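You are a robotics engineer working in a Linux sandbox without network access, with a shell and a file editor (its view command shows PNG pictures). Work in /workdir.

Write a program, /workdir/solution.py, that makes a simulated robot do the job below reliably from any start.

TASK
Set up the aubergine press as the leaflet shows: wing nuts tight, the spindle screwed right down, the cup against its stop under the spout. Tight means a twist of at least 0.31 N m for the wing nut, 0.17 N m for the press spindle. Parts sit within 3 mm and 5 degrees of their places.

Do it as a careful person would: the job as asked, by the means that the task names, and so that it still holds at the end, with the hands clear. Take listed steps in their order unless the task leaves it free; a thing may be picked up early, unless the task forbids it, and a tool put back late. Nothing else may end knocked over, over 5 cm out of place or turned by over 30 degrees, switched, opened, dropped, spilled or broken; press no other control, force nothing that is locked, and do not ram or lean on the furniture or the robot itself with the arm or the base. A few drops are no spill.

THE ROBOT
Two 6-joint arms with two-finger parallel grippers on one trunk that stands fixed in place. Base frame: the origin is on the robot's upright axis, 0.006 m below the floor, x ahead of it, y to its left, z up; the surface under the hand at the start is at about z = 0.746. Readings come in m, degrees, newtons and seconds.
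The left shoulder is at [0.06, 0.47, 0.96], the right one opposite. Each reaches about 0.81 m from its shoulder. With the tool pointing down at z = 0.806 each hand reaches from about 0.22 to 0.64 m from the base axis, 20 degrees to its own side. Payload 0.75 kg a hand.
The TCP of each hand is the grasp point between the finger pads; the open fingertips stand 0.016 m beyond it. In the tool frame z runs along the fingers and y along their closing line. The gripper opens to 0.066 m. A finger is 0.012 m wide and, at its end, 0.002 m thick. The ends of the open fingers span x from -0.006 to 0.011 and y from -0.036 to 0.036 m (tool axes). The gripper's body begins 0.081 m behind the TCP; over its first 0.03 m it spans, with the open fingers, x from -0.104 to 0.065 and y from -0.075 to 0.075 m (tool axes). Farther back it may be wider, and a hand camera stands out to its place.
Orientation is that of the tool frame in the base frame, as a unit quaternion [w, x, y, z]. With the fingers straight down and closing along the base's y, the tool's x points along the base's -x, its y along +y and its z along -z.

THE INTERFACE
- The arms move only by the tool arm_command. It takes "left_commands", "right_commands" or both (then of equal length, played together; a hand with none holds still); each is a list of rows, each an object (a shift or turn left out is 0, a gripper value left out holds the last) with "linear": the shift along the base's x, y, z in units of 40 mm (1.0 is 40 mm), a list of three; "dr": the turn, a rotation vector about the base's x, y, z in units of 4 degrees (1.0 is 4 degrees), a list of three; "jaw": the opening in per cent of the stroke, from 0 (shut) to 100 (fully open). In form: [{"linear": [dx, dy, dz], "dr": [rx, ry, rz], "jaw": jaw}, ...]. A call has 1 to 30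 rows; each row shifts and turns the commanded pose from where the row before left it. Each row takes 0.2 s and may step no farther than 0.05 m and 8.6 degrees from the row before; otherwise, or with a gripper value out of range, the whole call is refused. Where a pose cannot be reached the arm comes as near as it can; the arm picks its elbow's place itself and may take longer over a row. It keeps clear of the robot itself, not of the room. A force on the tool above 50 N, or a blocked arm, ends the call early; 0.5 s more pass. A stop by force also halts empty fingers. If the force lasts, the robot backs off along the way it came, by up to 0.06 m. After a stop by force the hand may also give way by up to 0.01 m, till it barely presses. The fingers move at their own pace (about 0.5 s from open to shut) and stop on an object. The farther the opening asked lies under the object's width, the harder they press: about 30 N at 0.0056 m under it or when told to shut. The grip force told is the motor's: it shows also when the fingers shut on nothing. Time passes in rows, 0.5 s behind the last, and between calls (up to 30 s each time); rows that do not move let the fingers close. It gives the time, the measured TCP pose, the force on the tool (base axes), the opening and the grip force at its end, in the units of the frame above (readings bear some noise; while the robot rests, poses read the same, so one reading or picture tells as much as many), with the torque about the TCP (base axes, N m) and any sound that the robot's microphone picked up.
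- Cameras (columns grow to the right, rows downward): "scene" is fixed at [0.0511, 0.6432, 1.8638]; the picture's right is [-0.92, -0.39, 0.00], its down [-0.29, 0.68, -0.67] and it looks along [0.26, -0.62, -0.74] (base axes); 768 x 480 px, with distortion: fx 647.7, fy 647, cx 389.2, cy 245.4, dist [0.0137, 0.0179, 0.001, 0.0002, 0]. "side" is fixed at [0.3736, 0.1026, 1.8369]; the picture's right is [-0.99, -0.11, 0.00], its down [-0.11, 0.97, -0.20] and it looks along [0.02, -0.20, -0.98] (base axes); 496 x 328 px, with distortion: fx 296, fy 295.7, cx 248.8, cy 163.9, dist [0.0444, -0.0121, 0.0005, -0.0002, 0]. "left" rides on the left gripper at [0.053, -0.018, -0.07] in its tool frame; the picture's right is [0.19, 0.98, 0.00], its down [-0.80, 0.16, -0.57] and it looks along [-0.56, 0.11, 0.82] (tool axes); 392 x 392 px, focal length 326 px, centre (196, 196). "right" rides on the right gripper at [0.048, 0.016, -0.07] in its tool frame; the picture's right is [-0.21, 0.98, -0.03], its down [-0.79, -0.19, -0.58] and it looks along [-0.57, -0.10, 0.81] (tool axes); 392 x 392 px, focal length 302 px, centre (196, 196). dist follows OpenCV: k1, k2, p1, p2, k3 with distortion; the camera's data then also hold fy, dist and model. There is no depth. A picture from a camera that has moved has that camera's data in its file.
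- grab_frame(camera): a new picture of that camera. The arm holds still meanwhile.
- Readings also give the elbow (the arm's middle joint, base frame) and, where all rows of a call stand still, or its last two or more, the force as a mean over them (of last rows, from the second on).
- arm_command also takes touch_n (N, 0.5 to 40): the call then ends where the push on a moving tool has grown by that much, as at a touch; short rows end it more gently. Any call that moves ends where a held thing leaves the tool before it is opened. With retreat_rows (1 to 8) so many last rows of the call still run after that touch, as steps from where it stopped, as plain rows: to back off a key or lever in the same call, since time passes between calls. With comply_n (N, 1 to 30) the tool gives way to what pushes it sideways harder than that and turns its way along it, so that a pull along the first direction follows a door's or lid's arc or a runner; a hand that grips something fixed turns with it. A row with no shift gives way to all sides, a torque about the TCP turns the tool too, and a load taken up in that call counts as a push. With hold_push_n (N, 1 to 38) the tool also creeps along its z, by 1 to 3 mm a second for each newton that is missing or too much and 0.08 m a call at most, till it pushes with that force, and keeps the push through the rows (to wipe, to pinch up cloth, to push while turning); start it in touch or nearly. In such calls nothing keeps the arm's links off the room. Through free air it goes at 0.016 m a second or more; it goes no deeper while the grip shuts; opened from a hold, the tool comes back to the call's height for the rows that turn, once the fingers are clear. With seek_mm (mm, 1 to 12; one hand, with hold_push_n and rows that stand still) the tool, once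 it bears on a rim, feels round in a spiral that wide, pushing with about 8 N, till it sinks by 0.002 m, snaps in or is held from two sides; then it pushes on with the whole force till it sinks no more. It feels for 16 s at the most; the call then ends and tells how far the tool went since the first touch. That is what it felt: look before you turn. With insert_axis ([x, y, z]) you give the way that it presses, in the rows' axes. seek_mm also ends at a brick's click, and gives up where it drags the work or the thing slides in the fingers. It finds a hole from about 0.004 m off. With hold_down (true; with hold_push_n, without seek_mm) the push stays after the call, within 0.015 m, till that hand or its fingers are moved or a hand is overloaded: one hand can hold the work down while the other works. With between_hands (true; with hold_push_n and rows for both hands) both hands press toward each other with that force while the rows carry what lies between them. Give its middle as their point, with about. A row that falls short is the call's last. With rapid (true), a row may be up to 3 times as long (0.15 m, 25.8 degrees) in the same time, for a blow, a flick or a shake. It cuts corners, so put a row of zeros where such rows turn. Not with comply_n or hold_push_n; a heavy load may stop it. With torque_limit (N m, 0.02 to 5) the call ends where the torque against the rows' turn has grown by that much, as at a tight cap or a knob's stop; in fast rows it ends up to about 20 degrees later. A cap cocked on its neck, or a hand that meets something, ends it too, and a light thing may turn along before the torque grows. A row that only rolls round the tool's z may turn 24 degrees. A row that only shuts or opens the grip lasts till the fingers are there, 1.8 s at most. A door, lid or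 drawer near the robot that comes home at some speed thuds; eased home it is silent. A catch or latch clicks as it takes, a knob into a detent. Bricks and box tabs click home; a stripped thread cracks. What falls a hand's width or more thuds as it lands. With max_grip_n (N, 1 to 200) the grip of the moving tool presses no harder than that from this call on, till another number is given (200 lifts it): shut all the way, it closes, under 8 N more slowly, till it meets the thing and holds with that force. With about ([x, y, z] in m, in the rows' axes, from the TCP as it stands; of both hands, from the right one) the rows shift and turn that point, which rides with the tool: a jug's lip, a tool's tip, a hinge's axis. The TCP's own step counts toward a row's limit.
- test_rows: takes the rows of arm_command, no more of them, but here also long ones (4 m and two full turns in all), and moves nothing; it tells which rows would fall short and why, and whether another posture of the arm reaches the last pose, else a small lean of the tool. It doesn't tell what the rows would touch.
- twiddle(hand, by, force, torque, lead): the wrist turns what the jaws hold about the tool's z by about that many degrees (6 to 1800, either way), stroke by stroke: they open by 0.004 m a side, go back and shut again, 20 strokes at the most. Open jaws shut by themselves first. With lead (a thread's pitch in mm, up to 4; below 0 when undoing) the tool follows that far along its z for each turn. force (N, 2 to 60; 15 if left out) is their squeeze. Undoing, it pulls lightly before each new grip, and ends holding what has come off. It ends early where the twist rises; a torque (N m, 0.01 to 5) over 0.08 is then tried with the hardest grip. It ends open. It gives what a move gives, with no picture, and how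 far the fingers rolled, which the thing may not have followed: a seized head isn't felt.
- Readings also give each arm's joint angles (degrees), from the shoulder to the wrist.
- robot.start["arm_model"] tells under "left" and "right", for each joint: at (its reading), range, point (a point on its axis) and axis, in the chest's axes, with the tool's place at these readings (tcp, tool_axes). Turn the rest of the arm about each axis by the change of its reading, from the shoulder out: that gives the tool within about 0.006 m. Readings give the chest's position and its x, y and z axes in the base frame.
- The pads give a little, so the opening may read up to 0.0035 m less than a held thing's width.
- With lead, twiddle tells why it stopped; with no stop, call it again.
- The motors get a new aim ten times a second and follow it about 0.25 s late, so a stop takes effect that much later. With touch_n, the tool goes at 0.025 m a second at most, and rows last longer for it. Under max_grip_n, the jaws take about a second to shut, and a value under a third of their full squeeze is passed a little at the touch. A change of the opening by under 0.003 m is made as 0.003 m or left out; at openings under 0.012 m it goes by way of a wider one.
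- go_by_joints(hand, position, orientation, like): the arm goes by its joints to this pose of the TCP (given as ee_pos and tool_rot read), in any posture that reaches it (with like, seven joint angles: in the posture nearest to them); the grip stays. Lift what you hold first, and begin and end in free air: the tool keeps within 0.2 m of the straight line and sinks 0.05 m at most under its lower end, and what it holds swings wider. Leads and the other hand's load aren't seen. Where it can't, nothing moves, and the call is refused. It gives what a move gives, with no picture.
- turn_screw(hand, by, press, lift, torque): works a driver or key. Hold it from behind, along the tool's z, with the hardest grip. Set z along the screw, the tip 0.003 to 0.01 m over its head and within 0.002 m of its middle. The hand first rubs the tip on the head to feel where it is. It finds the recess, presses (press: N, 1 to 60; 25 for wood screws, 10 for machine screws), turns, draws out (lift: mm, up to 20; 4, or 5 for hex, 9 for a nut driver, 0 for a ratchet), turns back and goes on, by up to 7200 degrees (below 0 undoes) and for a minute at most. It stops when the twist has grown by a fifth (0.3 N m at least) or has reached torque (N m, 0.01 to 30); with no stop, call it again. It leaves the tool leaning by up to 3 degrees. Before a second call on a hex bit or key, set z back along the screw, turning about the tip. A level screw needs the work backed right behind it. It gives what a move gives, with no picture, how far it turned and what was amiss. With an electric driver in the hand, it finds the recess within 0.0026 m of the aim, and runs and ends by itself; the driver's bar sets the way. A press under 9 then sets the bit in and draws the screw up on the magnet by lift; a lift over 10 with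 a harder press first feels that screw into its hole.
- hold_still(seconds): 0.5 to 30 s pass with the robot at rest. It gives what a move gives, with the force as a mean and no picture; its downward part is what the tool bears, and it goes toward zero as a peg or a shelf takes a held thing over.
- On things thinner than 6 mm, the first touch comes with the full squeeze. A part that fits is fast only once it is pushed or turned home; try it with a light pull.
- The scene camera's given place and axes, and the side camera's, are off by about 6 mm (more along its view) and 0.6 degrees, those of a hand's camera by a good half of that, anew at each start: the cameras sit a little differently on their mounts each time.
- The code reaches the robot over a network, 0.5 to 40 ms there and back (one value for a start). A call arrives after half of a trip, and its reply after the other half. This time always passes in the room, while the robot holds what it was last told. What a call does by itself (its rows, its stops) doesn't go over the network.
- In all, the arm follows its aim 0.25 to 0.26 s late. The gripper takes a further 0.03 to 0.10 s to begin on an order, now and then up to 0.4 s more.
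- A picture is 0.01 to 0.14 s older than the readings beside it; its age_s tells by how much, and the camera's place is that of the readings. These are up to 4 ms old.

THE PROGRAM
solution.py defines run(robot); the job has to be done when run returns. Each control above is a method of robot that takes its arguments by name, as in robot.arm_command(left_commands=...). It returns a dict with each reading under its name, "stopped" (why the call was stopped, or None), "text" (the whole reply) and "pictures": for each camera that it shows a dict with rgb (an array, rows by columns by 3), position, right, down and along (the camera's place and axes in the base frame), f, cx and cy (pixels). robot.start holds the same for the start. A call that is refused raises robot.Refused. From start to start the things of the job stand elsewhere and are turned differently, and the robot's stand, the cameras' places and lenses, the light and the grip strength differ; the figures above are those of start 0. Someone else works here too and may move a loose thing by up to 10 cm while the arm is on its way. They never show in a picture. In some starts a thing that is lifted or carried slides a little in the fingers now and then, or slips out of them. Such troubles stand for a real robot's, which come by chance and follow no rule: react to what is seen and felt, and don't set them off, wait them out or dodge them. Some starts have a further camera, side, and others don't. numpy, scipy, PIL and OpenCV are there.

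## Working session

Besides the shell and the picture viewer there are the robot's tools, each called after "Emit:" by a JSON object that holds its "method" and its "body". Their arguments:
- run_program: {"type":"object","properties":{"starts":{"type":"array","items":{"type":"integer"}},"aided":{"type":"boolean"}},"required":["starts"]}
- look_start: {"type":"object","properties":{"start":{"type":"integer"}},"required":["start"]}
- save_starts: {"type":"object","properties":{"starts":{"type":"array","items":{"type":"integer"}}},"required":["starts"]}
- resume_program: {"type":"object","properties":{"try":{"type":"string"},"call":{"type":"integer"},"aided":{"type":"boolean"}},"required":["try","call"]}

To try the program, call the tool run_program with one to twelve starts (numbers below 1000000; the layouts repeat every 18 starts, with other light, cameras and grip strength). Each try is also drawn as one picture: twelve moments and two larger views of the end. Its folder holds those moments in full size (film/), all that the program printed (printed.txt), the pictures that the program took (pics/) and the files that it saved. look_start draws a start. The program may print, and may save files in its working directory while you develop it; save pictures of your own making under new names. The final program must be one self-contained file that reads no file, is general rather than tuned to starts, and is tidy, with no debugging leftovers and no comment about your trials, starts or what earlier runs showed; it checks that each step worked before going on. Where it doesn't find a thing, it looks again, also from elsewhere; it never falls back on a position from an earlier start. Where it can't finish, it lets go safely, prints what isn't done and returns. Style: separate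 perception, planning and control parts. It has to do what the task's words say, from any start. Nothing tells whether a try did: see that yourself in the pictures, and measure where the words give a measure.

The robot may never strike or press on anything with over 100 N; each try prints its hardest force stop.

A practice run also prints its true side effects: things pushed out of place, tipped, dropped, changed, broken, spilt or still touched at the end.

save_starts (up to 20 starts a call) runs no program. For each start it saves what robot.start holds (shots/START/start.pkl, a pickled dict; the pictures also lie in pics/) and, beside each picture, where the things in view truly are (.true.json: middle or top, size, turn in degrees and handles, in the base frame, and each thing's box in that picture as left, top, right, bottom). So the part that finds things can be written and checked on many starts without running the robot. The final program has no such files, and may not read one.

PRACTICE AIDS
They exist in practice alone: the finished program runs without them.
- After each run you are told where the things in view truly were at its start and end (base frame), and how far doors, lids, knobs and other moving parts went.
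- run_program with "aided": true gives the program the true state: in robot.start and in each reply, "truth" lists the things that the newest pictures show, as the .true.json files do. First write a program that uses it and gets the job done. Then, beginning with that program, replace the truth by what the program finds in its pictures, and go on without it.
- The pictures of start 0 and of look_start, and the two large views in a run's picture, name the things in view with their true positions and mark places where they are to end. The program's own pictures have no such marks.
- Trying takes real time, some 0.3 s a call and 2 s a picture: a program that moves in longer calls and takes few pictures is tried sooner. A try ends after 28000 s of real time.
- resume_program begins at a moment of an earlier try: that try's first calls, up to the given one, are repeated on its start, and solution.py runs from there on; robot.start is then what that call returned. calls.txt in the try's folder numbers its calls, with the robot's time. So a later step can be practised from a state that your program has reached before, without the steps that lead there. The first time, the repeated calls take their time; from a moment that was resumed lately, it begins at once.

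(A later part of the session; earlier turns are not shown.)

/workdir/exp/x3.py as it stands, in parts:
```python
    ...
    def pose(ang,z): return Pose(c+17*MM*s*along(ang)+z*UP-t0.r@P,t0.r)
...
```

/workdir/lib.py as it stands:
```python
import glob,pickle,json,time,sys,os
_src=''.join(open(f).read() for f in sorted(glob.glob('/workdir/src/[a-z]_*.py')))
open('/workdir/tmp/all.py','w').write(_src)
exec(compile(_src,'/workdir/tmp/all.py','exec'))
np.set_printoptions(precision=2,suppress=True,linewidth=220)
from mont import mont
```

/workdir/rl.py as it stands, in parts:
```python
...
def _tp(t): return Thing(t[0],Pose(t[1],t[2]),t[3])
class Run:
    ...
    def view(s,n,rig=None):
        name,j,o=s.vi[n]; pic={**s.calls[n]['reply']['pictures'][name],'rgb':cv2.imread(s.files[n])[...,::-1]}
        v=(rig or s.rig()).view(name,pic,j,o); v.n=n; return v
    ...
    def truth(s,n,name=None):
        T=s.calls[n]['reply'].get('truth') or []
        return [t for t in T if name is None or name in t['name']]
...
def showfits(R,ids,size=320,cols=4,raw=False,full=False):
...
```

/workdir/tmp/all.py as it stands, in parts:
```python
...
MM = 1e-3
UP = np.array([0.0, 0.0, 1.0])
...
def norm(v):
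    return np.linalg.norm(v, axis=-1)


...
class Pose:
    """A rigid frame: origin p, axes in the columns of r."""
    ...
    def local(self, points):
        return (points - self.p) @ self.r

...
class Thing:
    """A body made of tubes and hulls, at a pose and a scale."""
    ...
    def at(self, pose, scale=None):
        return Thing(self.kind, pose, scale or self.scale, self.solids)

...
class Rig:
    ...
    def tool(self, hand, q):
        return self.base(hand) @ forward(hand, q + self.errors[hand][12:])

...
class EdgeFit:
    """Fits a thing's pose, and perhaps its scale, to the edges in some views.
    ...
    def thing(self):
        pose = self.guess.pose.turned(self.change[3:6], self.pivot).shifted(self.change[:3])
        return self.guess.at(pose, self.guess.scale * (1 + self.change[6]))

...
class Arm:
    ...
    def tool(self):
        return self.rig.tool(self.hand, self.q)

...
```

```bash
cd /workdir && cat src/a_geom.py src/b_shapes.py
```

```text
"""Sets up the aubergine press with two soft six-joint arms.

Parts of this file: geometry, shapes, perception, planning, control, and the job itself.
Lengths are in metres and angles in radians unless a name says otherwise.
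"""
import itertools
import math
from collections import namedtuple
from contextlib import suppress

import cv2
import numpy as np
from scipy import ndimage, sparse
from scipy.optimize import least_squares
from scipy.sparse.csgraph import connected_components
from scipy.spatial import ConvexHull
from scipy.spatial.transform import Rotation

DEG = math.pi / 180
MM = 1e-3
UP = np.array([0.0, 0.0, 1.0])
SIDE = {"left": 1.0, "right": -1.0}
OTHER = {"left": "right", "right": "left"}


class Trouble(Exception):
    """A step did not work out."""


# ======================================================================================
# Geometry and kinematics
# ======================================================================================

UPPER_ARM, FOREARM, HAND_LENGTH = 0.3059, 0.3000, 0.1997
ELBOW_CRANK = 11.2 * DEG


def norm(v):
    return np.linalg.norm(v, axis=-1)


def unit(v):
    v = np.asarray(v, float)
    return v / np.maximum(np.linalg.norm(v, axis=-1, keepdims=True), 1e-12)


def level(v):
    return np.asarray(v, float) * [1.0, 1.0, 0.0]


def bearing(v):
    return math.atan2(v[1], v[0])


def along(heading):
    return np.array([math.cos(heading), math.sin(heading), 0.0])


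def wrap(angle, period=2 * math.pi):
    return (angle + period / 2) % period - period / 2


def rot(vector):
    return cv2.Rodrigues(np.asarray(vector, float))[0]


def rotvec(matrix):
    return Rotation.from_matrix(matrix).as_rotvec()


def rot_z(a):
    c, s = math.cos(a), math.sin(a)
    return np.array([[c, -s, 0.0], [s, c, 0.0], [0.0, 0.0, 1.0]])


def rot_y(a):
    c, s = math.cos(a), math.sin(a)
    return np.array([[c, 0.0, s], [0.0, 1.0, 0.0], [-s, 0.0, c]])


def skew(v):
    s = np.zeros(v.shape + (3,))
    s[..., 0, 1], s[..., 0, 2], s[..., 1, 2] = -v[..., 2], v[..., 1], -v[..., 0]
    return s - np.swapaxes(s, -1, -2)


class Pose:
    """A rigid frame: origin p, axes in the columns of r."""

    def __init__(self, p=(0.0, 0.0, 0.0), r=None):
        self.p = np.array(p, float)
        self.r = np.eye(3) if r is None else r

    def __matmul__(self, other):
        if isinstance(other, Pose):
            return Pose(self.p + self.r @ other.p, self.r @ other.r)
        return np.asarray(other, float) @ self.r.T + self.p

    def inverse(self):
        return Pose(-self.r.T @ self.p, self.r.T)

    def local(self, points):
        return (points - self.p) @ self.r

    def shifted(self, by):
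        return Pose(self.p + by, self.r)

    def turned(self, vector, about=None):
        r = rot(vector)
        return Pose(self.p if about is None else about + r @ (self.p - about), r @ self.r)

    def minus(self, other):
        """The shift and the turn that lead from the other frame to this one."""
        return np.concatenate([self.p - other.p, rotvec(self.r @ other.r.T)])

    @property
    def yaw(self):
        return bearing(self.r[:, 0])

    @property
    def tilt(self):
        return math.acos(max(-1.0, min(1.0, self.r[2, 2])))


def tool_axes(heading, lean, roll=0.0):
    """Fingers leaning from straight down toward the heading; without roll they close level."""
    return rot_z(heading) @ rot_y(math.pi - lean) @ rot_z(roll)


def shoulder(hand):
    return np.array([0.06, 0.47 * SIDE[hand], 0.96])


def skeleton(hand, q):
    """Elbow, wrist and tool pose of the nominal arm."""
    m = -SIDE[hand]
    waist = rot_z(m * q[0])
    elbow = shoulder(hand) + UPPER_ARM * (waist @ rot_y(q[1] + ELBOW_CRANK))[:, 2]
    forearm = waist @ rot_y(q[1] + q[2])
    wrist = elbow + FOREARM * forearm[:, 2]
    r = forearm @ rot_z(m * q[3]) @ rot_y(q[4]) @ rot_z(m * q[5])
    return elbow, wrist, Pose(wrist + HAND_LENGTH * r[:, 2], r)


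def forward(hand, q):
    return skeleton(hand, q)[2]


def inverse(hand, tool):
    """Joints of the nominal arm, elbow up; beyond its reach the arm comes out stretched."""
    m = -SIDE[hand]
    w = tool.p - HAND_LENGTH * tool.r[:, 2] - shoulder(hand)
    d = math.sqrt(w @ w)
    c = max(-1.0, min(1.0, (d * d - UPPER_ARM ** 2 - FOREARM ** 2) / (2 * UPPER_ARM * FOREARM)))
    bend = math.acos(c)
    q1 = math.acos(w[2] / d) - math.atan2(FOREARM * math.sin(bend), UPPER_ARM + FOREARM * c) - ELBOW_CRANK
    q2 = bend + ELBOW_CRANK
    e = (rot_z(bearing(w)) @ rot_y(q1 + q2)).T @ tool.r
    return np.array([m * bearing(w), q1, q2, m * math.atan2(e[1, 2], e[0, 2]),
                     math.acos(max(-1.0, min(1.0, e[2, 2]))), m * math.atan2(e[2, 1], -e[2, 0])])


def jacobian(hand, q, point=(0.0, 0.0, 0.0)):
    """How a point of the tool frame shifts, and the tool turns, with each joint."""
    elbow, wrist, tool = skeleton(hand, q)
    m = -SIDE[hand]
    across, wrist_bend = rot_z(m * q[0])[:, 1], tool.r @ rot_z(-m * q[5])[:, 1]
    axes = np.array([m * UP, across, across, m * unit(wrist - elbow), wrist_bend, m * tool.r[:, 2]])
    hinges = np.array([shoulder(hand), shoulder(hand), elbow, wrist, wrist, wrist])
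    return np.hstack([np.cross(axes, tool @ point - hinges), axes]).T


def straight(start, goal, count):
    way = goal.minus(start)
    return [start.turned(t * way[3:]).shifted(t * way[:3]) for t in np.linspace(0, 1, count)]


def read_pose(reply, hand):
    w, x, y, z = reply[hand + "_tool_rot"]
    return Pose(reply[hand + "_ee_pos"], Rotation.from_quat([x, y, z, w]).as_matrix())


# ======================================================================================
# Shapes (in millimetres, at scale 1; the scale is measured at each start)
# ======================================================================================

def spaced(length):
    """Fractions at which an edge of this length is sampled."""
    count = int(min(max(1.5 * abs(length) ** 0.6, 2), 60))
    return (np.arange(count) + 0.5) / count


class Tube:
    """An upright cylinder. It may have a bore, have six lobes, or be a sector (middle, half width in degrees)."""

    def __init__(self, radius, low, high, bore=0.0, at=(0.0, 0.0), sector=(0, 180), lobes=0.0):
        self.radius, self.low, self.high, self.bore, self.lobes = radius, low, high, bore, lobes
        self.at = np.array([*at, 0.0])
        self.middle, self.half = np.radians(sector)
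        points, tangents = [], []
        for r, z in itertools.product((radius, bore) if bore else (radius,), (low, high)):
            a = self.middle + self.half * (2 * spaced(2 * self.half * r) - 1)
            outward = np.column_stack([np.cos(a), np.sin(a), 0 * a])
            points.append(self.at + (r + lobes * np.cos(6 * a))[:, None] * outward + z * UP)
            tangents.append(unit(r * np.cross(UP, outward) - 6 * lobes * np.sin(6 * a)[:, None] * outward))
        self.points, self.tangents = np.vstack(points), np.vstack(tangents)
        self.heights = np.outer(low + (high - low) * spaced(high - low), UP)

    def outline(self, eye):
        e = eye - self.at
        graze = math.acos(min(1.0, self.radius / max(math.hypot(e[0], e[1]), 1e-6)))
        flanks = [self.at + self.radius * along(a) + self.heights for a in (bearing(e) - graze, bearing(e) + graze)
                  if abs(wrap(a - self.middle)) <= self.half and not self.lobes]
        return (np.vstack([self.points] + flanks),
                np.vstack([self.tangents, np.tile(UP, (len(flanks) * len(self.heights), 1))]))

    def hides(self, eye, points):
        p, d = points - self.at, eye - points
        a, b = d[:, 0] ** 2 + d[:, 1] ** 2 + 1e-9, p[:, 0] * d[:, 0] + p[:, 1] * d[:, 1]
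        nearest = p[:, 0] ** 2 + p[:, 1] ** 2 - b * b / a
        planes = (np.array([[self.low + SKIN], [self.high - SKIN]]) - p[:, 2]) / (d[:, 2] + 1e-9)
        chord = np.sqrt(np.maximum((self.radius - SKIN) ** 2 - nearest, 0) / a)
        enter = np.maximum(np.maximum(planes.min(0), -b / a - chord), 0)
        leave = np.minimum(np.minimum(planes.max(0), -b / a + chord), 1)
        hidden = enter < leave
        if self.bore:
            walls = [self.distance(points + t[:, None] * d) < -SKIN / 2 for t in (enter, leave)]
            hidden &= walls[0] | walls[1]
        return hidden

    def distance(self, points):
        p = points - self.at
        r = np.hypot(p[..., 0], p[..., 1])
        aside = np.maximum(r - self.radius, self.bore - r) if self.bore else r - self.radius - self.lobes
        if self.half < 3:
            aside = np.maximum(aside, r * (abs(wrap(np.arctan2(p[..., 1], p[..., 0]) - self.middle)) - self.half))
        beyond = np.maximum(self.low - p[..., 2], p[..., 2] - self.high)
        return np.where((aside > 0) & (beyond > 0), np.hypot(aside, beyond), np.maximum(aside, beyond))


class Hull:
    """The convex body that some corners span."""

    def __init__(self, corners):
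        corners = np.array(corners, float)
        hull = ConvexHull(corners)
        self.planes = np.unique(hull.equations.round(5), axis=0)
        points, tangents, faces = [], [], []
        for i, neighbours in enumerate(hull.neighbors):
            for j in neighbours:
                if i < j and hull.equations[i, :3] @ hull.equations[j, :3] < 0.999:
                    a, b = corners[np.intersect1d(hull.simplices[i], hull.simplices[j])]
                    for share in spaced(norm(b - a)):
                        points.append(a + share * (b - a))
                        tangents.append(unit(b - a))
                        faces.append(hull.equations[[i, j]])
        self.points, self.tangents, self.faces = np.array(points), np.array(tangents), np.array(faces)
        self.sharp = (self.faces[:, 0, :3] * self.faces[:, 1, :3]).sum(1) < 0.6

    def outline(self, eye):
        facing = self.faces @ [*eye, 1.0] > 0
        drawn = self.sharp | (facing[:, 0] != facing[:, 1])
        return self.points[drawn], self.tangents[drawn]

    def hides(self, eye, points):
        gap = points @ self.planes[:, :3].T + self.planes[:, 3] + SKIN
        rate = (eye - points) @ self.planes[:, :3].T + 1e-9
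        enter = np.where(rate < 0, -gap / rate, 0).max(1, initial=0)
        return enter < np.where(rate > 0, -gap / rate, 1).min(1, initial=1)

    def distance(self, points):
        return (points @ self.planes[:, :3].T + self.planes[:, 3]).max(-1)


def box(xs, ys, zs):
    return Hull(list(itertools.product(xs, ys, zs)))


def cone(*rings):
    return Hull([1.004 * radius * along(a * DEG) + z * UP for radius, z in rings for a in range(0, 360, 12)])


class Thing:
    """A body made of tubes and hulls, at a pose and a scale."""

    def __init__(self, kind, pose, scale=1.0, solids=None):
        self.kind, self.pose, self.scale = kind, pose, scale
        self.solids = SHAPES[kind] if solids is None else solids

    def at(self, pose, scale=None):
        return Thing(self.kind, pose, scale or self.scale, self.solids)

    def point(self, x, y, z):
        return self.pose @ (np.array([x, y, z]) * self.scale * MM)

    def own(self, points):
        return self.pose.local(points) / (self.scale * MM)

    def outline(self, eye):
        """Points and tangents of the edges that an eye at this place sees."""
        e = self.own(eye)
        points, tangents = map(np.vstack, zip(*(s.outline(e) for s in self.solids)))
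        for solid in self.solids:
            seen = ~solid.hides(e, points)
            points, tangents = points[seen], tangents[seen]
        return self.pose @ (points * self.scale * MM), tangents @ self.pose.r.T

    def hides(self, eye, points):
        e, p = self.own(eye), self.own(points)
        return np.any([s.hides(e, p) for s in self.solids], axis=0)

    def distance(self, points):
        p = self.own(points)
        return np.min([s.distance(p) for s in self.solids], axis=0) * self.scale * MM

    def bounds_distance(self, points):
        """A quick figure that the distance is not under."""
        corners, p = np.vstack([s.points for s in self.solids]), self.own(points)
        return (np.maximum(corners.min(0) - p, p - corners.max(0)).max(-1) - 2) * self.scale * MM

    def surface(self):
        """Points on the thing's edges and on its upright faces."""
        layers = [s.points for s in self.solids]
        layers += [level(s.points[::3]) + h for s in self.solids if isinstance(s, Tube) for h in s.heights[1::3]]
        return self.pose @ (np.vstack(layers) * self.scale * MM)


def press_shape():
    solids = [box((-141.4, 80.4), (-116.1, 116.1), (0, PLATE_TOP)), cone((45, PLATE_TOP), (43, 22), (26, 27)),
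              Tube(25.8, 22, 68), cone((68.6, 67.5), (72.6, 86)), Tube(69.6, 85, 86),
              box((-92.9, -69), (-10.4, 10.4), (67.4, 70.5)),
              Tube(31.2, PLATE_TOP, 21.3, 26.7, at=(CUP_PLACE, 0), sector=(0, 90))]
    for s in (-1, 1):
        solids += [Tube(3.7, PLATE_TOP, ROD_TOP, at=(0, s * ROD_OFFSET)),
                   box((-92.9, -70), (s * 10.4, s * 13.0), (67.4, 81.7))]
    return solids


def wing(side):
    profile = ((6.5, 3), (12, 3), (23, 14.5), (21.8, 20), (19, 22.4), (15.5, 22.4), (12.5, 20.5), (6.5, 11))
    return Hull([(side * x, y, z) for x, z in profile for y in (-2.2, 2.2)])


def finger_shape(side, sections):
    return Hull([(x, side * y, z) for z, xs, ys in sections for x in xs for y in ys])


SKIN = 0.15
JAW_STROKE = 0.066
PLATE_TOP, DISH_FLOOR, ROD_TOP, ROD_OFFSET, CUP_PLACE = 15.0, 71.8, 195.4, 91.3, -105.3
TUBE_LENGTH, BAR_TOP, BOSS_TOP = 158.0, 14.1, 18.2
SHAPES = {
    "press": press_shape(),
    "basket": [Tube(48.7, 0, 81, 47.2), Tube(44, 0, 56.4)],
    "plunger": [Tube(43.7, 0, 13), Tube(15.1, 13, 45.7)],
    "tube": [Tube(10.05, 0, TUBE_LENGTH, 5.9)],
    "crossbar": [box((-109.3, 109.3), (-17.1, 17.1), (0, BAR_TOP)), Tube(14.3, BAR_TOP, BOSS_TOP, 7.6)]
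    + [Tube(5.9, BAR_TOP - 1, BAR_TOP, at=(s * ROD_OFFSET, 0)) for s in (-1, 1)],
    "nut": [Tube(9, 0, 11, 5.2), wing(-1), wing(1)],
    "spindle": [Tube(5.8, 0, 70.5), Tube(11.7, 70.5, 78.3), Tube(24.4, 78.3, 94.8, lobes=2.1)],
    "cup": [cone((24.3, 0), (28.6, 40.7)), Tube(25.1, 39.7, 40.7)],
    "block": [box((-101, 101), (-30.4, 30.4), (0, 32.5))],
    "leaflet": [Hull([(x, y, z) for x, z in ((-97, 0), (97, 0), (50, 268)) for y in (-212, 212)])],
    "gripper": [box((-19, 21), (-76, 76), (-106, -77)), box((-32, 28), (-28, 28), (-215, -106)),
                box((-107, -32), (-23, 23), (-146, -89))],
    "link": [Tube(33, -25, 325)],
    "trunk": [box((-300, 183), (-620, 620), (0, 838))] + [Tube(85, 835, 1000, at=(60, s * 470)) for s in (-1, 1)],
}
FINGER_SECTIONS = ((16, (-2, 8.5), (0, 1.5)), (-35, (-13, 19), (3.5, 22)), (-55, (-24, 31), (5.5, 26)),
                   (-80, (-17, 24), (6, 26)))
FINGERS = {s: [finger_shape(s, FINGER_SECTIONS[:2]), finger_shape(s, FINGER_SECTIONS[1:])] for s in (-1, 1)}
```

```bash
cd /workdir && cat rl.py; cat dev/wrap.py; cat tmp/held.py; cat ov.sh lg.sh rg.sh; ls runs | tail -30; df -h . | tail -1
```

```text
"""run-log loader"""
from lib import *
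def _tp(t): return Thing(t[0],Pose(t[1],t[2]),t[3])
class Run:
    def __init__(s,d):
        s.d=d=sorted(glob.glob(f'/workdir/runs/{d}'))[-1]; L=pickle.load(open(d+'/log.pkl','rb'))
        s.calls={c['n']:c for c in L['calls']}; s.fits=L['fits']; s.vi=L['views']; s.last=max(s.calls); s._v={}
        fs=[f for f in sorted(glob.glob(d+'/pics/*.png'),key=lambda f:int(os.path.basename(f).split('_')[0])) if not os.path.basename(f).startswith('000')]
        ns=[n for n,c in s.calls.items() if c['name']=='grab_frame']; s.files=dict(zip(ns[::-1],fs[::-1]))
    def rig(s,n=None):
        st=s.calls[n or s.last]['state']; r=Rig({'pictures':{}}); r.mounts={k:Pose(*m) for k,m in st['mounts'].items()}; r.errors={k:e.copy() for k,e in st['errors'].items()}; r.table=st['table']; return r
    def scene(s,n=None):
        st=s.calls[n or s.last]['state']; sc=Scene(s.rig(n)); sc.things={k:_tp(t) for k,t in st['things'].items()}; sc.held={k:_tp(t) for k,t in st['held'].items()}; return sc
    def reply(s,n):
        while 'left_ee_pos' not in s.calls[n]['reply']: n-=1
        return s.calls[n]['reply']
    def q(s,n,h): return inverse(h,read_pose(s.reply(n),h))
    def planner(s,n):
        sc=s.scene(n); p=Planner(sc.rig,sc); p.note_arms({h:s.q(n,h) for h in SIDE},{h:s.reply(n)[h+'_opening'] for h in SIDE}); return p
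    def view(s,n,rig=None):
        name,j,o=s.vi[n]; pic={**s.calls[n]['reply']['pictures'][name],'rgb':cv2.imread(s.files[n])[...,::-1]}
        v=(rig or s.rig()).view(name,pic,j,o); v.n=n; return v
    def views(s,a=0,b=10**9,rig=None): rig=rig or s.rig(); return [s.view(n,rig) for n in sorted(s.vi) if a<=n<=b]
    def truth(s,n,name=None):
        T=s.calls[n]['reply'].get('truth') or []
        return [t for t in T if name is None or name in t['name']]
    def show(s,ns,cols=4,sc=1.0,out='tmp/a.png'): mont([cv2.imread(s.files[n]) for n in ns if n in s.files],out,cols,sc,[str(n) for n in ns if n in s.files])
def crop(v,things,size=400,centre=None,rad=None,raw=False,dots=True,others=()):
    if centre is None:
        p=things[0].surface(); px=v.project(p); ok=v.contains(px,0); px=px[ok] if ok.any() else v.centre[None]+[[-190,-190],[190,190]]; lo,hi=px.min(0),px.max(0); c=(lo+hi)/2; h=(hi-lo).max()*0.6+6
    else: c=v.project(centre); h=rad*v.f/v.pose.local(centre)[2]
    k=size/2/h; M=np.array([[k,0,size/2-k*c[0]],[0,k,size/2-k*c[1]]])
    im=cv2.warpAffine(v.rgb[...,::-1],M,(size,size),flags=cv2.INTER_CUBIC)
    im=(255*np.clip(im*(0.8/np.percentile(v.rgb.max(-1),90)),0,1)**0.75).astype(np.uint8); out=[im.copy()] if raw else []
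    for th in things if dots else []:
        p,_=th.outline(v.pose.p)
        for o in list(things)+list(others):
            if o is not th and len(p): p=p[~o.hides(v.pose.p,p)]
        for q in v.project(p)*k+M[:,2]:
            if abs(q).max()<2000: cv2.circle(im,tuple((q*8).round().astype(int)),9,(0,255,0) if th is things[0] else (255,0,255),-1,cv2.LINE_AA,3)
    cv2.putText(im,'%s %s'%(getattr(v,'n',''),v.name),(3,14),0,0.45,(0,255,255),1)
    return out+[im]
def showfits(R,ids,size=320,cols=4,raw=False,full=False):
    ims=[]
    for i in ids:
        f=R.fits[i]; rig=R.rig(f['n']); th=_tp(f['thing'])
        for n in f['views']:
            v=R.view(n,rig); t=th.at(rig.tool(f['hand'],v.joints[f['hand']])@th.pose) if f['hand'] else th
            o=crop(v,[t],size,raw=raw,others=[_tp(o) for o in f['others']],**(dict(centre=v.pose@[0,0,1],rad=196/v.f) if full else {})); cv2.putText(o[-1],'#%d q%.2f'%(i,f['quality']),(3,30),0,0.45,(0,255,255),1); ims+=o
    mont(ims,'tmp/a.png',cols)


# ---- development wrapper ----
import pickle,time,base64,zlib,traceback
np.set_printoptions(precision=2,suppress=True,linewidth=220)
DEV=dict(calls=[],fits=[],views={},n=0,job=None,t0=time.time())
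def _pt(t): return (t.kind,t.pose.p.copy(),t.pose.r.copy(),t.scale)
def _tp(t): return Thing(t[0],Pose(t[1],t[2]),t[3])
def _snap(j):
    return dict(mounts={k:(m.p,m.r) for k,m in j.rig.mounts.items()},errors={k:e.copy() for k,e in j.rig.errors.items()},table=j.rig.table,
        things={k:_pt(t) for k,t in j.scene.things.items()},held={k:_pt(t) for k,t in j.scene.held.items()},
        arms={h:{k:(v.copy() if hasattr(v,'copy') else v) for k,v in vars(a).items() if k not in('link','rig')} for h,a in j.arms.items()},fixed=list(j.fixed_cameras),loose=set(j.scene.loose),origins={h:(n,p.p,p.r) for h,(n,p) in j.origins.items()})
def _restore(j,s):
    j.rig.mounts={k:Pose(*m) for k,m in s['mounts'].items()}; j.rig.errors=s['errors']; j.rig.table=s['table']
    j.scene.things.update({k:_tp(t) for k,t in s['things'].items()}); j.scene.held.update({k:_tp(t) for k,t in s['held'].items()})
    for h,a in j.arms.items(): vars(a).update(s['arms'][h])
    j.fixed_cameras=s['fixed']; j.scene.loose=s.get('loose',set(PARTS)); j.origins={h:(o[0],Pose(*o[1:])) for h,o in s.get('origins',{}).items()}
_LOG=open('say.txt','w')
def say(*a): print('[%d]'%DEV['n'],*a,flush=True,file=_LOG)
class _Robot:
    def __init__(s,r,start=None): s.r=r; s.start=start or r.start; s.Refused=r.Refused
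    def __getattr__(s,name):
        def f(**k):
            if DEV['calls'] and DEV['job']:
                a=DEV['calls'][-1]['state']['arms']; st=DEV['calls'][-1]['state']=_snap(DEV['job'])
                for h in a: st['arms'][h]={**a[h],'bias':st['arms'][h]['bias']}
            DEV['n']+=1
            where='>'.join(f.name for f in traceback.extract_stack()[4:-1] if f.name not in('call','send','<listcomp>'))
            try: r=getattr(s.r,name)(**k)
            except s.Refused as e: say('REFUSED',name,e); raise
            if r.get('stopped'): say('STOPPED',r['stopped'],where)
            if r.get('truth'): DEV['truth']={**DEV.get('truth',{}),'now':r['truth']}
            for l in r['text'].splitlines():
                if 'sound' in l or 'heard' in l: say('SOUND',l,where)
            small={**r,'pictures':{n:{a:b for a,b in p.items() if a!='rgb'} for n,p in (r.get('pictures') or {}).items()}}
            DEV['calls'].append(dict(n=DEV['n'],name=name,args=k,reply=small,where=where,state=_snap(DEV['job'])))
            return r
        return f
_vi=View.__init__
def _view_init(s,*a):
    _vi(s,*a); s.n=DEV['n']; DEV['views'][s.n]=(s.name,s.joints,s.openings)
View.__init__=_view_init
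_fi=EdgeFit.__init__
def _fit_init(s,rig,guess,views,spread,others=(),hand=None):
    _fi(s,rig,guess,views,spread,others,hand)
    DEV['fits'].append(dict(n=DEV['n'],guess=_pt(guess),thing=_pt(s.thing),views=[v.n for v in views],spread=spread,others=[_pt(o) for o in others],hand=hand,quality=s.quality,count=s.count))
    if len(views)<9: say('  fit#%d'%(len(DEV['fits'])-1),guess.kind,hand or '',[v.n for v in views],'q%.2f n%d'%(s.quality,s.count),'d',s.change[:3]/MM,s.change[3:6]/DEG)
EdgeFit.__init__=_fit_init
def run(robot):
    R=pickle.loads(zlib.decompress(base64.b64decode(RESUME))) if RESUME else None
    if R: R=R[min(R,key=lambda c:abs(c-robot.start['clock']))]
    j=DEV['job']=(globals().get('Job') or Skills)(_Robot(robot,R and {**R['reply'],**{k:v for k,v in robot.start.items()},'pictures':{}}))
    if R: _restore(j,R['state']); DEV['n']=R['n']
    try: experiment(j)
    except Exception as e: say(traceback.format_exc()); print('FAILED',DEV['n'],repr(e),'>'.join(f.name for f in traceback.extract_tb(e.__traceback__)[2:]))
    finally:
        say('real time %.0f s, cpu %.0f s'%(time.time()-DEV['t0'],time.process_time()))
        pickle.dump({k:DEV[k] for k in('calls','fits','views')},open('log.pkl','wb'))
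TN={'basket':'basket','plunger':'plunger','tube':'tube','crossbar':'crossbar','nut':'nut','spindle':'spindle','cup':'cup','block':'block'}
def tr(kind,near=None):
    T=[t for t in DEV.get('truth',{}).get('now',[]) if kind in t['name']]
    if near is not None and T: T=[min(T,key=lambda t:norm(np.array([*t['centre'][:2],t['foot_top_z'][0]])-near))]
    return ' ; '.join('%s yaw %s tilt %s z %s'%(t['centre'],t['yaw'],t['tilt'],t['foot_top_z'])+''.join(' %s=%s'%kv for kv in t.items() if kv[0] not in('name','centre','yaw','tilt','foot_top_z','size')) for t in T)
def self_text(a):
    r=a.link.reply; return 'head %.1f F %s T %s roll %.2f open %.1f'%(a.heading/DEG,r[a.hand+'_force'],r[a.hand+'_ft_torque'],-a.tool.r[:,2]@r[a.hand+'_ft_torque'],a.opening/MM)
def rng(j,h,tool,c):
    ok=lambda a: strain(j.rig.joints(h,tool.turned(a*DEG*UP,c)))<math.inf
    lo=hi=0
    while ok(lo-3) and lo>-180: lo-=3
    while ok(hi+3) and hi<180: hi+=3
    return lo,hi
def rep(j,h,tag,kind='nut',i=0):
    a=j.arms[h]; r=j.link.reply
    say(tag,tr(kind).split(';')[i],'F',r[h+'_force'],'T',r[h+'_ft_torque'],'open %.1f'%(a.opening/MM),'aim-q',(a.aim+a.band(a.q)[0]-a.q)/DEG)
from rl import *
np.set_printoptions(precision=1,suppress=True,linewidth=250)
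R=Run(sys.argv[1]); hand=sys.argv[2]
for n in range(int(sys.argv[3]),int(sys.argv[4])):
    c=R.calls[n]; st=c['state']; s=''
    if hand in st['held'] and hand+'_ee_pos' in c['reply']:
        rig=R.rig(n); h=st['held'][hand]; tool=rig.tool(hand,inverse(hand,read_pose(c['reply'],hand)))
        p=tool@Pose(h[1],h[2]); s='est %s axis %s'%(p.p*1000,p.r[:2,2]/DEG)
        T=sorted([t for t in (c['reply'].get('truth') or []) if h[0] in t['name']],key=lambda t:norm((t['centre']-p.p)[:2]))[:1]
        print(n,c['where'].replace('>persist><lambda>>travel>follow','')[-24:],[(t['centre'][:2],t['foot_top_z'][0],t['tilt'],t['yaw']) for t in T],s,c['reply'][hand+'_force'],c['reply'][hand+'_opening'])
P=_tp(st['things']['press']) if 0 else Thing('press',Pose(*st['things']['press'][1:3]),st['things']['press'][3]); print(P.point(0,ROD_OFFSET,PLATE_TOP)*1000,P.point(0,-ROD_OFFSET,ROD_TOP)*1000)
#!/bin/bash
# overview of runs
for d in runs/$1*; do echo "#### $d"; grep "=====\|MISHAP\|STOPPED\|SOUND\|REACH\|blocked at\|REFUSED" $d/say.txt | sed 's/experiment>work>assemble>//; s/; the commanded pose is now the measured one//; s/(the readings are from after the stop)//; s/stopped in row [0-9]* //; s/the force on the tool passed its limit at//; s/>persist><lambda>//; s/>travel>follow//; s/===== //; s/ clock//; s/  */ /g' | awk '{k=$0; sub(/^\[[0-9]+\] /,"",k); if(k==p){n++}else{if(p!="")printf("%s%s | ",f,(n>1?" x" n:"")); p=k; f=$0; n=1}} END{print f}' | cut -c1-${2:-1500}; done
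#!/bin/bash
# lg.sh RUN FROMPATTERN [TOPATTERN]
sed -n "/$2/,/${3:-real time}/p" runs/$1/say.txt | grep "^\[" | sed 's/experiment>work>assemble>//; s/; the commanded pose is now the measured one//; s/(the readings are from after the stop)//; s/stopped in //; s/  */ /g'
#!/bin/bash
# rg.sh RUN FROMCALL TOCALL : log lines of a range of calls
awk -v a=$2 -v b=$3 '/^\[[0-9]+\]/{n=substr($1,2,length($1)-2)+0; if(n>=a&&n<=b)print}' runs/$1/say.txt | sed 's/experiment>work>assemble>//; s/; the commanded pose is now the measured one//; s/(the readings are from after the stop)//; s/stopped in //; s/  */ /g'
022_start26
022_start28
022_start34
022_start35
023_start28
024_start28
025_start28
026_start28
027_start28
028_start28
029_start18
029_start19
029_start20
029_start23
029_start25
029_start26
029_start34
029_start35
030_start39
030_start40
030_start45
030_start47
030_start48
030_start49
030_start50
030_start51
031_start28
031_start40
031_start47
031_start50
/dev/vda        252G  4.9G   77G   6% /
```

```bash
cd /workdir && ./rg.sh 031_start28 262 300 | cut -c1-220; ./py tmp/held.py 031_start28 right 266 292 | cut -c1-220;  ./py tmp/held.py 031_start28 left 266 292 | cut -c1-220
```

```text
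[265] fit#99 tube [265] q0.80 n103 d [-0.2 -0.33 0.01] [ 0.4 0.14 -0. ]
[268] fit#100 tube [265, 268] q0.81 n147 d [ 0.03 0.4 -0.03] [-0.33 0.04 0. ]
[272] fit#101 tube [272] q0.71 n44 d [-0.07 0.18 -0.31] [-0.09 -0.22 0. ]
[275] opening 16.8 for 18.6
[276] load 0.5 [0.577, -0.256, 0.864] yaw -77.0 tilt 1 z [0.79, 0.938]
[277] fit#102 tube right [277] q0.56 n21 d [-0.81 1.38 -0.28] [-0. 0.16 -0.71]
[287] fit#103 press [280, 282, 285] q0.82 n176 d [ 0.3 -0.56 -0.48] [-0. 0. 0.18]
[287] fit#104 tube right [280, 282, 285] q0.70 n135 d [-0.98 -0.27 0.15] [-0.19 -0.24 0.26]
275 le>bring>take>grasp>jaws [([0.576, -0.255], 0.767, 0, -80.0)] est [ 578.9 -254.7  766.6] axis [ 0.2 -0.1] [-9.6, -5.7, 2.9] 0.0168
276 e>bring>hoist>lift>slide [([0.577, -0.256], 0.79, 1, -77.0)] est [ 579.  -255.1  809.1] axis [ 0.1 -0.1] [-0.1, -0.2, -9.5] 0.0168
278 semble>bring>insert>move [([0.574, -0.09], 0.923, 1, -59.0)] est [576.4 -88.9 942.7] axis [-0.3  0.1] [-19.2, -18.7, -10.6] 0.0168
279 emble>bring>insert>relax [([0.574, -0.09], 0.925, 1, -59.0)] est [576.6 -88.5 944.5] axis [-0.4 -0. ] [11.2, 11.2, 6.1] 0.0168
281 insert>measure>look>move [([0.575, -0.09], 0.925, 1, -59.0)] est [577.2 -88.4 944.8] axis [-0.5 -0.1] [14.3, 13.2, 5.8] 0.0168
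283 insert>measure>look>move [([0.575, -0.09], 0.925, 1, -59.0)] est [577.2 -88.4 944.8] axis [-0.5 -0.1] [13.4, 13.5, 6.0] 0.0168
284 insert>measure>look>move [([0.575, -0.09], 0.925, 1, -59.0)] est [577.2 -88.4 944.8] axis [-0.5 -0.1] [13.0, 12.9, 5.8] 0.0168
286 insert>measure>park>move [([0.575, -0.09], 0.925, 1, -59.0)] est [577.2 -88.4 944.7] axis [-0.5 -0.1] [12.7, 13.4, 6.9] 0.0168
287 insert>measure>park>move [([0.575, -0.09], 0.925, 1, -59.0)] est [578.4 -87.8 945.4] axis [-0.7 -0.4] [12.6, 13.1, 6.5] 0.0168
288 bring>insert>enter>slide [([0.574, -0.09], 0.913, 0, -59.0)] est [577.2 -87.9 932.9] axis [ 0.1 -0.2] [3.7, 4.6, 6.4] 0.0168
289 bring>insert>enter>relax [([0.574, -0.09], 0.912, 0, -59.0)] est [577.1 -87.8 932.6] axis [ 0.2 -0.2] [-3.4, -3.0, -5.4] 0.0168
290 nsert>enter>settle>nudge [([0.575, -0.089], 0.913, 0, -59.0)] est [577.8 -87.2 933.2] axis [ 0.  -0.3] [2.8, 3.9, 6.6] 0.0168
291 nsert>enter>settle>nudge [([0.575, -0.089], 0.908, 1, -59.0)] est [577.1 -88.4 928.2] axis [0.3 0.3] [-6.6, -6.5, -1.7] 0.0168
[582.2  81.5 751.1] [577.8 -88.5 919.2]
[582.2  81.5 751.1] [577.8 -88.5 919.2]
```

```bash
cd /workdir && cat > tmp/x.py <<'E'
from rl import *
R=Run('031_start28')
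showfits(R,[102,104],size=400,cols=4,raw=True,full=True)
E
./py tmp/x.py
```

```text
(no output)
```

View /workdir/tmp/a.png

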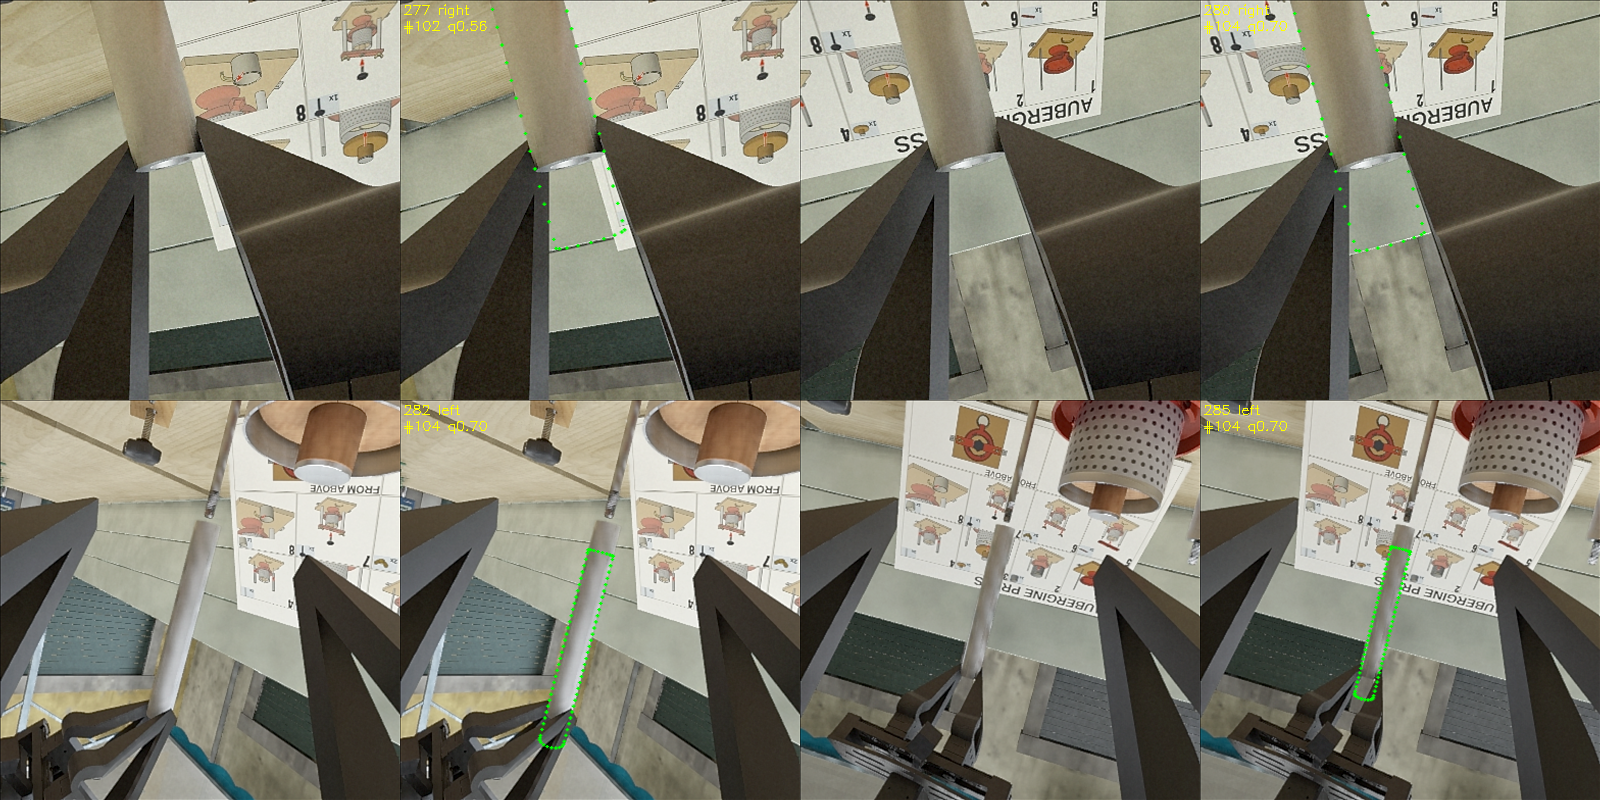

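```bash
cd /workdir && cat > tmp/x.py <<'E'
from rl import *
import time
np.set_printoptions(precision=2,suppress=True,linewidth=250)
for d in sorted(os.listdir('runs')):
    if not d[:3] in ('029','030','031'): continue
    R=Run(d)
    for i,f in enumerate(R.fits):
        if f['hand'] and f['guess'][0]=='tube':
            rig=R.rig(f['n']); g=_tp(f['guess']) if 0 else Thing('tube',Pose(*f['guess'][1:3]),f['guess'][3])
            try: V=[R.view(n,rig) for n in f['views']]
            except Exception as e: continue
            O=[Thing(o[0],Pose(o[1],o[2]),o[3]) for o in f['others']]
            t=time.time()
            S=list(range(-10,26,5))
            F=[EdgeFit(rig,g.at(g.pose@Pose(-s*MM*UP)),V,f['spread'],O,f['hand']) for s in S]
            q=np.array([x.quality for x in F]); b=int(np.argmax(q))
            n=f['n']
            while not R.calls[n]['reply'].get('truth') or 'left_ee_pos' not in R.calls[n]['reply']: n-=1
            p=rig.tool(f['hand'],R.q(n,f['hand']))@g.pose
            T=sorted([t for t in R.truth(n,'tube')],key=lambda t:norm((t['centre']-p.p)[:2]))[:1]
            print(d,i,len(V),q,'best',S[b],'slid %.1f'%(-g.pose.local(F[b].thing.pose.p)[2]/MM),'true %.0f'%((p.p[2]-T[0]['foot_top_z'][0])/MM) if T else '',flush=True)
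E
timeout 550 ./py tmp/x.py
```

```text
029_start18 94 1 [0.46 0.54 0.56 0.56 0.3  0.34 0.29 0.36] best 5 slid 0.2 true -1
029_start18 96 3 [0.63 0.75 0.75 0.75 0.67 0.65 0.63 0.64] best 5 slid -0.3 true -2
029_start18 102 1 [0.4  0.59 0.6  0.55 0.24 0.23 0.27 0.28] best 0 slid 0.1 true -1
029_start18 104 3 [0.65 0.79 0.8  0.79 0.61 0.62 0.64 0.61] best 0 slid -0.3 true -1
029_start19 89 1 [0.51 0.46 0.6  0.6  0.3  0.31 0.35 0.35] best 5 slid 1.7 true 1
029_start19 90 3 [0.71 0.72 0.8  0.8  0.71 0.61 0.6  0.59] best 0 slid -0.1 true -0
029_start19 94 1 [0.61 0.61 0.63 0.72 0.35 0.34 0.38 0.37] best 5 slid -1.4 true 0
029_start19 96 3 [0.61 0.82 0.82 0.82 0.6  0.6  0.56 0.58] best 5 slid -0.1 true 0
029_start19 102 1 [0.41 0.53 0.58 0.59 0.33 0.29 0.31 0.3 ] best 5 slid 0.6 true -0
029_start19 104 3 [0.67 0.81 0.81 0.83 0.62 0.62 0.62 0.62] best 5 slid -0.2 true -1
029_start20 89 1 [0.42 0.52 0.53 0.69 0.33 0.32 0.32 0.35] best 5 slid -0.7 true -1
029_start20 90 3 [0.63 0.67 0.73 0.73 0.56 0.57 0.58 0.55] best 0 slid 0.1 true 1
029_start20 94 1 [0.52 0.61 0.61 0.61 0.35 0.31 0.39 0.35] best -5 slid 0.3 true 0
029_start20 96 3 [0.64 0.74 0.74 0.74 0.6  0.62 0.57 0.57] best 0 slid -0.7 true -1
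029_start20 102 1 [0.46 0.55 0.53 0.54 0.31 0.38 0.31 0.26] best -5 slid 0.2 true -0
029_start20 104 3 [0.65 0.74 0.76 0.76 0.68 0.68 0.58 0.58] best 5 slid 0.4 true -0
029_start23 94 1 [0.62 0.64 0.71 0.64 0.4  0.42 0.42 0.45] best 0 slid 0.2 true -1
029_start23 95 3 [0.72 0.8  0.81 0.8  0.8  0.61 0.63 0.62] best 0 slid -0.1 true -1
029_start23 99 1 [0.41 0.42 0.53 0.45 0.4  0.41 0.42 0.39] best 0 slid 0.4 true 0
029_start23 101 3 [0.66 0.75 0.75 0.75 0.68 0.65 0.64 0.66] best 0 slid -0.2 true -0
029_start23 107 1 [0.47 0.62 0.62 0.62 0.32 0.37 0.4  0.39] best 0 slid -0.0 true -1
029_start23 109 3 [0.69 0.79 0.79 0.8  0.66 0.61 0.61 0.59] best 5 slid 0.0 true -0
029_start25 107 1 [0.53 0.53 0.71 0.71 0.31 0.33 0.36 0.36] best 5 slid 0.3 true -1
029_start25 108 3 [0.69 0.81 0.81 0.81 0.81 0.61 0.63 0.64] best -5 slid -0.1 true -0
029_start25 112 1 [0.47 0.58 0.61 0.6  0.45 0.43 0.42 0.44] best 0 slid 0.1 true -1
029_start25 114 3 [0.63 0.75 0.75 0.76 0.64 0.65 0.63 0.61] best 5 slid -0.8 true -1
029_start25 120 1 [0.55 0.58 0.77 0.77 0.39 0.39 0.41 0.45] best 5 slid 0.3 true -1
029_start25 122 3 [0.66 0.78 0.78 0.78 0.78 0.61 0.62 0.62] best 5 slid 0.0 true -2
029_start26 104 1 [0.35 0.59 0.58 0.54 0.29 0.28 0.31 0.29] best -5 slid -1.9 true 0
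029_start26 105 3 [0.63 0.76 0.76 0.77 0.59 0.61 0.61 0.61] best 5 slid -0.0 true 1
029_start26 109 1 [0.39 0.48 0.48 0.47 0.31 0.23 0.26 0.28] best 0 slid 0.1 true 1
029_start26 111 3 [0.55 0.77 0.77 0.77 0.68 0.62 0.59 0.56] best -5 slid 0.1 true 0
029_start26 117 1 [0.56 0.57 0.58 0.6  0.27 0.33 0.34 0.35] best 5 slid -0.5 true -1
029_start26 119 3 [0.69 0.81 0.81 0.81 0.66 0.64 0.65 0.64] best -5 slid -0.6 true -0
029_start34 94 1 [0.37 0.56 0.6  0.58 0.38 0.42 0.44 0.43] best 0 slid -0.3 true 0
029_start34 96 3 [0.7  0.8  0.8  0.8  0.76 0.76 0.73 0.7 ] best -5 slid 0.1 true 1
029_start34 102 1 [0.36 0.6  0.6  0.6  0.27 0.3  0.32 0.32] best 0 slid -0.4 true -1
029_start34 104 3 [0.71 0.84 0.83 0.83 0.71 0.66 0.65 0.65] best -5 slid -0.1 true 1
029_start35 89 1 [0.32 0.56 0.55 0.71 0.23 0.27 0.28 0.27] best 5 slid -0.3 true -0
029_start35 90 3 [0.68 0.81 0.8  0.8  0.59 0.59 0.58 0.56] best -5 slid -0.3 true 0
029_start35 94 1 [0.37 0.62 0.64 0.71 0.21 0.24 0.25 0.21] best 5 slid -0.0 true 1
029_start35 96 3 [0.63 0.78 0.79 0.79 0.62 0.63 0.61 0.58] best 5 slid 0.1 true 1
029_start35 102 1 [0.36 0.53 0.59 0.57 0.26 0.3  0.33 0.3 ] best 0 slid 0.4 true -0
029_start35 104 3 [0.56 0.81 0.81 0.81 0.64 0.64 0.63 0.61] best -5 slid -0.4 true -0
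030_start39 94 1 [0.48 0.54 0.59 0.63 0.42 0.52 0.5  0.5 ] best 5 slid 1.6 true 0
030_start39 96 3 [0.59 0.77 0.78 0.78 0.67 0.68 0.67 0.66] best 5 slid -0.6 true 0
030_start39 102 1 [0.56 0.6  0.58 0.67 0.35 0.37 0.36 0.4 ] best 5 slid 0.2 true 0
030_start39 104 3 [0.67 0.8  0.8  0.8  0.62 0.64 0.64 0.63] best -5 slid -0.1 true 1
030_start40 135 1 [0.43 0.54 0.55 0.58 0.39 0.37 0.38 0.37] best 5 slid 1.5 true -1
030_start40 137 3 [0.68 0.69 0.83 0.83 0.72 0.71 0.71 0.71] best 0 slid 1.4 true 2
030_start40 143 1 [0.56 0.57 0.59 0.6  0.34 0.34 0.38 0.37] best 5 slid -0.9 true -1
030_start40 145 3 [0.68 0.81 0.81 0.81 0.65 0.65 0.65 0.62] best 0 slid -0.2 true -0
030_start45 99 1 [0.54 0.54 0.58 0.5  0.41 0.42 0.39 0.44] best 0 slid 0.1 true -0
030_start45 101 3 [0.64 0.8  0.8  0.8  0.75 0.69 0.69 0.69] best 5 slid -0.6 true -0
030_start45 107 1 [0.43 0.59 0.6  0.6  0.33 0.37 0.36 0.33] best 0 slid -0.8 true -1
030_start45 109 3 [0.65 0.78 0.79 0.78 0.62 0.62 0.63 0.63] best 0 slid -0.0 true -0
030_start47 94 1 [0.28 0.69 0.68 0.66 0.62 0.31 0.29 0.28] best -5 slid 0.2 true 2
030_start47 95 3 [0.63 0.63 0.7  0.7  0.56 0.56 0.59 0.56] best 5 slid 0.8 true 1
030_start47 99 1 [0.59 0.54 0.54 0.48 0.49 0.48 0.51 0.48] best -10 slid -10.5 true -1
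030_start47 101 3 [0.67 0.71 0.8  0.8  0.73 0.69 0.69 0.66] best 0 slid -1.2 true 0
030_start47 107 1 [0.47 0.51 0.51 0.66 0.25 0.28 0.29 0.27] best 5 slid -0.7 true 2
030_start47 109 3 [0.73 0.75 0.72 0.73 0.64 0.64 0.64 0.6 ] best -5 slid -3.0 true 2
030_start48 94 1 [0.59 0.59 0.67 0.56 0.43 0.42 0.45 0.43] best 0 slid 0.1 true -1
030_start48 95 3 [0.68 0.77 0.77 0.78 0.67 0.6  0.61 0.62] best 5 slid -0.2 true -0
030_start48 99 1 [0.44 0.58 0.57 0.57 0.46 0.37 0.28 0.28] best -5 slid 0.1 true -0
030_start48 101 3 [0.63 0.8  0.8  0.8  0.69 0.67 0.6  0.59] best -5 slid 0.2 true -1
030_start48 107 1 [0.54 0.65 0.68 0.67 0.41 0.42 0.46 0.45] best 0 slid 0.0 true 0
030_start48 109 3 [0.71 0.85 0.85 0.85 0.65 0.65 0.64 0.64] best 0 slid -0.0 true -1
030_start49 96 1 [0.51 0.52 0.73 0.73 0.22 0.24 0.22 0.2 ] best 0 slid -0.2 true -0
030_start49 97 3 [0.66 0.75 0.75 0.75 0.58 0.56 0.58 0.57] best -5 slid -0.0 true 1
030_start49 101 1 [0.52 0.6  0.61 0.6  0.46 0.47 0.47 0.48] best 0 slid 0.5 true 0
030_start49 103 3 [0.65 0.78 0.78 0.78 0.68 0.73 0.7  0.64] best 5 slid -0.3 true -1
030_start49 109 1 [0.49 0.48 0.74 0.74 0.15 0.18 0.24 0.21] best 0 slid -0.2 true 0
030_start49 111 3 [0.63 0.78 0.78 0.78 0.78 0.57 0.57 0.58] best 10 slid 0.1 true 1
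030_start50 109 1 [0.56 0.55 0.52 0.56 0.33 0.36 0.36 0.39] best 5 slid 0.3 true 1
030_start50 110 3 [0.72 0.73 0.85 0.85 0.67 0.65 0.64 0.64] best 0 slid 2.0 true 4
030_start50 114 1 [0.46 0.55 0.61 0.69 0.26 0.25 0.28 0.28] best 5 slid -0.8 true 1
030_start50 116 3 [0.71 0.84 0.84 0.84 0.67 0.67 0.66 0.66] best -5 slid 0.0 true 1
030_start50 122 3 [0.76 0.76 0.63 0.62 0.55 0.56 0.55 0.54] best -10 slid -8.1 true -8
030_start50 128 1 [0.45 0.58 0.57 0.62 0.36 0.42 0.36 0.35] best 5 slid -0.0 true 0
030_start50 130 3 [0.63 0.78 0.78 0.78 0.62 0.62 0.6  0.59] best -5 slid -0.4 true 1
030_start51 110 1 [0.56 0.56 0.59 0.61 0.32 0.32 0.35 0.33] best 5 slid 0.2 true -1
030_start51 111 3 [0.68 0.7  0.78 0.78 0.58 0.57 0.59 0.58] best 0 slid -0.1 true -0
030_start51 133 1 [0.46 0.52 0.49 0.5  0.3  0.35 0.32 0.3 ] best -5 slid 0.1 true 1
030_start51 135 3 [0.65 0.81 0.81 0.81 0.72 0.67 0.68 0.67] best 0 slid -0.6 true -0
030_start51 141 1 [0.55 0.55 0.68 0.74 0.33 0.35 0.34 0.33] best 5 slid -0.4 true -0
030_start51 143 3 [0.66 0.82 0.82 0.82 0.62 0.62 0.63 0.61] best 0 slid 0.2 true 0
031_start28 89 1 [0.46 0.49 0.53 0.51 0.38 0.32 0.32 0.34] best 0 slid 0.5 true -1
031_start28 90 3 [0.7  0.78 0.78 0.76 0.62 0.61 0.62 0.61] best 0 slid -0.6 true 0
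031_start28 94 1 [0.53 0.6  0.59 0.6  0.32 0.32 0.34 0.35] best -5 slid -0.6 true -1
031_start28 96 3 [0.54 0.84 0.84 0.84 0.67 0.65 0.64 0.65] best 0 slid 0.0 true -1
031_start28 102 1 [0.47 0.53 0.56 0.55 0.4  0.65 0.65 0.65] best 25 slid 19.9 true 19
031_start28 104 3 [0.67 0.67 0.7  0.7  0.65 0.8  0.81 0.81] best 25 slid 20.8 true 20
031_start40 99 1 [0.48 0.56 0.51 0.5  0.42 0.34 0.36 0.36] best -5 slid -1.0 true -0
031_start40 101 3 [0.7  0.76 0.85 0.85 0.75 0.74 0.75 0.72] best 0 slid 3.0 true 3
031_start40 107 1 [0.44 0.63 0.63 0.62 0.34 0.34 0.36 0.38] best -5 slid -0.3 true -1
031_start40 109 3 [0.68 0.7  0.8  0.8  0.65 0.66 0.66 0.65] best 5 slid 1.8 true 1
031_start47 94 1 [0.27 0.69 0.66 0.65 0.65 0.31 0.29 0.28] best -5 slid 0.5 true 3
031_start47 95 3 [0.63 0.62 0.71 0.71 0.63 0.56 0.57 0.58] best 0 slid 0.7 true 1
031_start47 99 1 [0.51 0.54 0.59 0.55 0.55 0.56 0.54 0.45] best 0 slid -0.2 true -1
031_start47 101 3 [0.67 0.79 0.79 0.79 0.73 0.72 0.66 0.67] best 5 slid -1.7 true 0
031_start47 107 1 [0.52 0.48 0.55 0.54 0.23 0.28 0.28 0.24] best 0 slid -1.3 true 1
031_start47 109 3 [0.7  0.77 0.78 0.78 0.67 0.66 0.67 0.65] best 5 slid 1.5 true 2
031_start50 110 1 [0.5  0.58 0.56 0.57 0.37 0.33 0.36 0.41] best -5 slid -1.6 true 1
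031_start50 111 3 [0.71 0.71 0.82 0.82 0.7  0.64 0.64 0.62] best 0 slid 1.4 true 2
031_start50 115 1 [0.56 0.51 0.58 0.59 0.26 0.29 0.31 0.24] best 5 slid -0.0 true 0
031_start50 117 3 [0.65 0.83 0.83 0.83 0.66 0.67 0.67 0.64] best -5 slid -0.1 true 0
031_start50 123 1 [0.42 0.56 0.57 0.61 0.37 0.34 0.38 0.42] best 5 slid 0.1 true 1
031_start50 125 3 [0.67 0.79 0.8  0.8  0.66 0.6  0.64 0.62] best 5 slid 0.0 true 1
```

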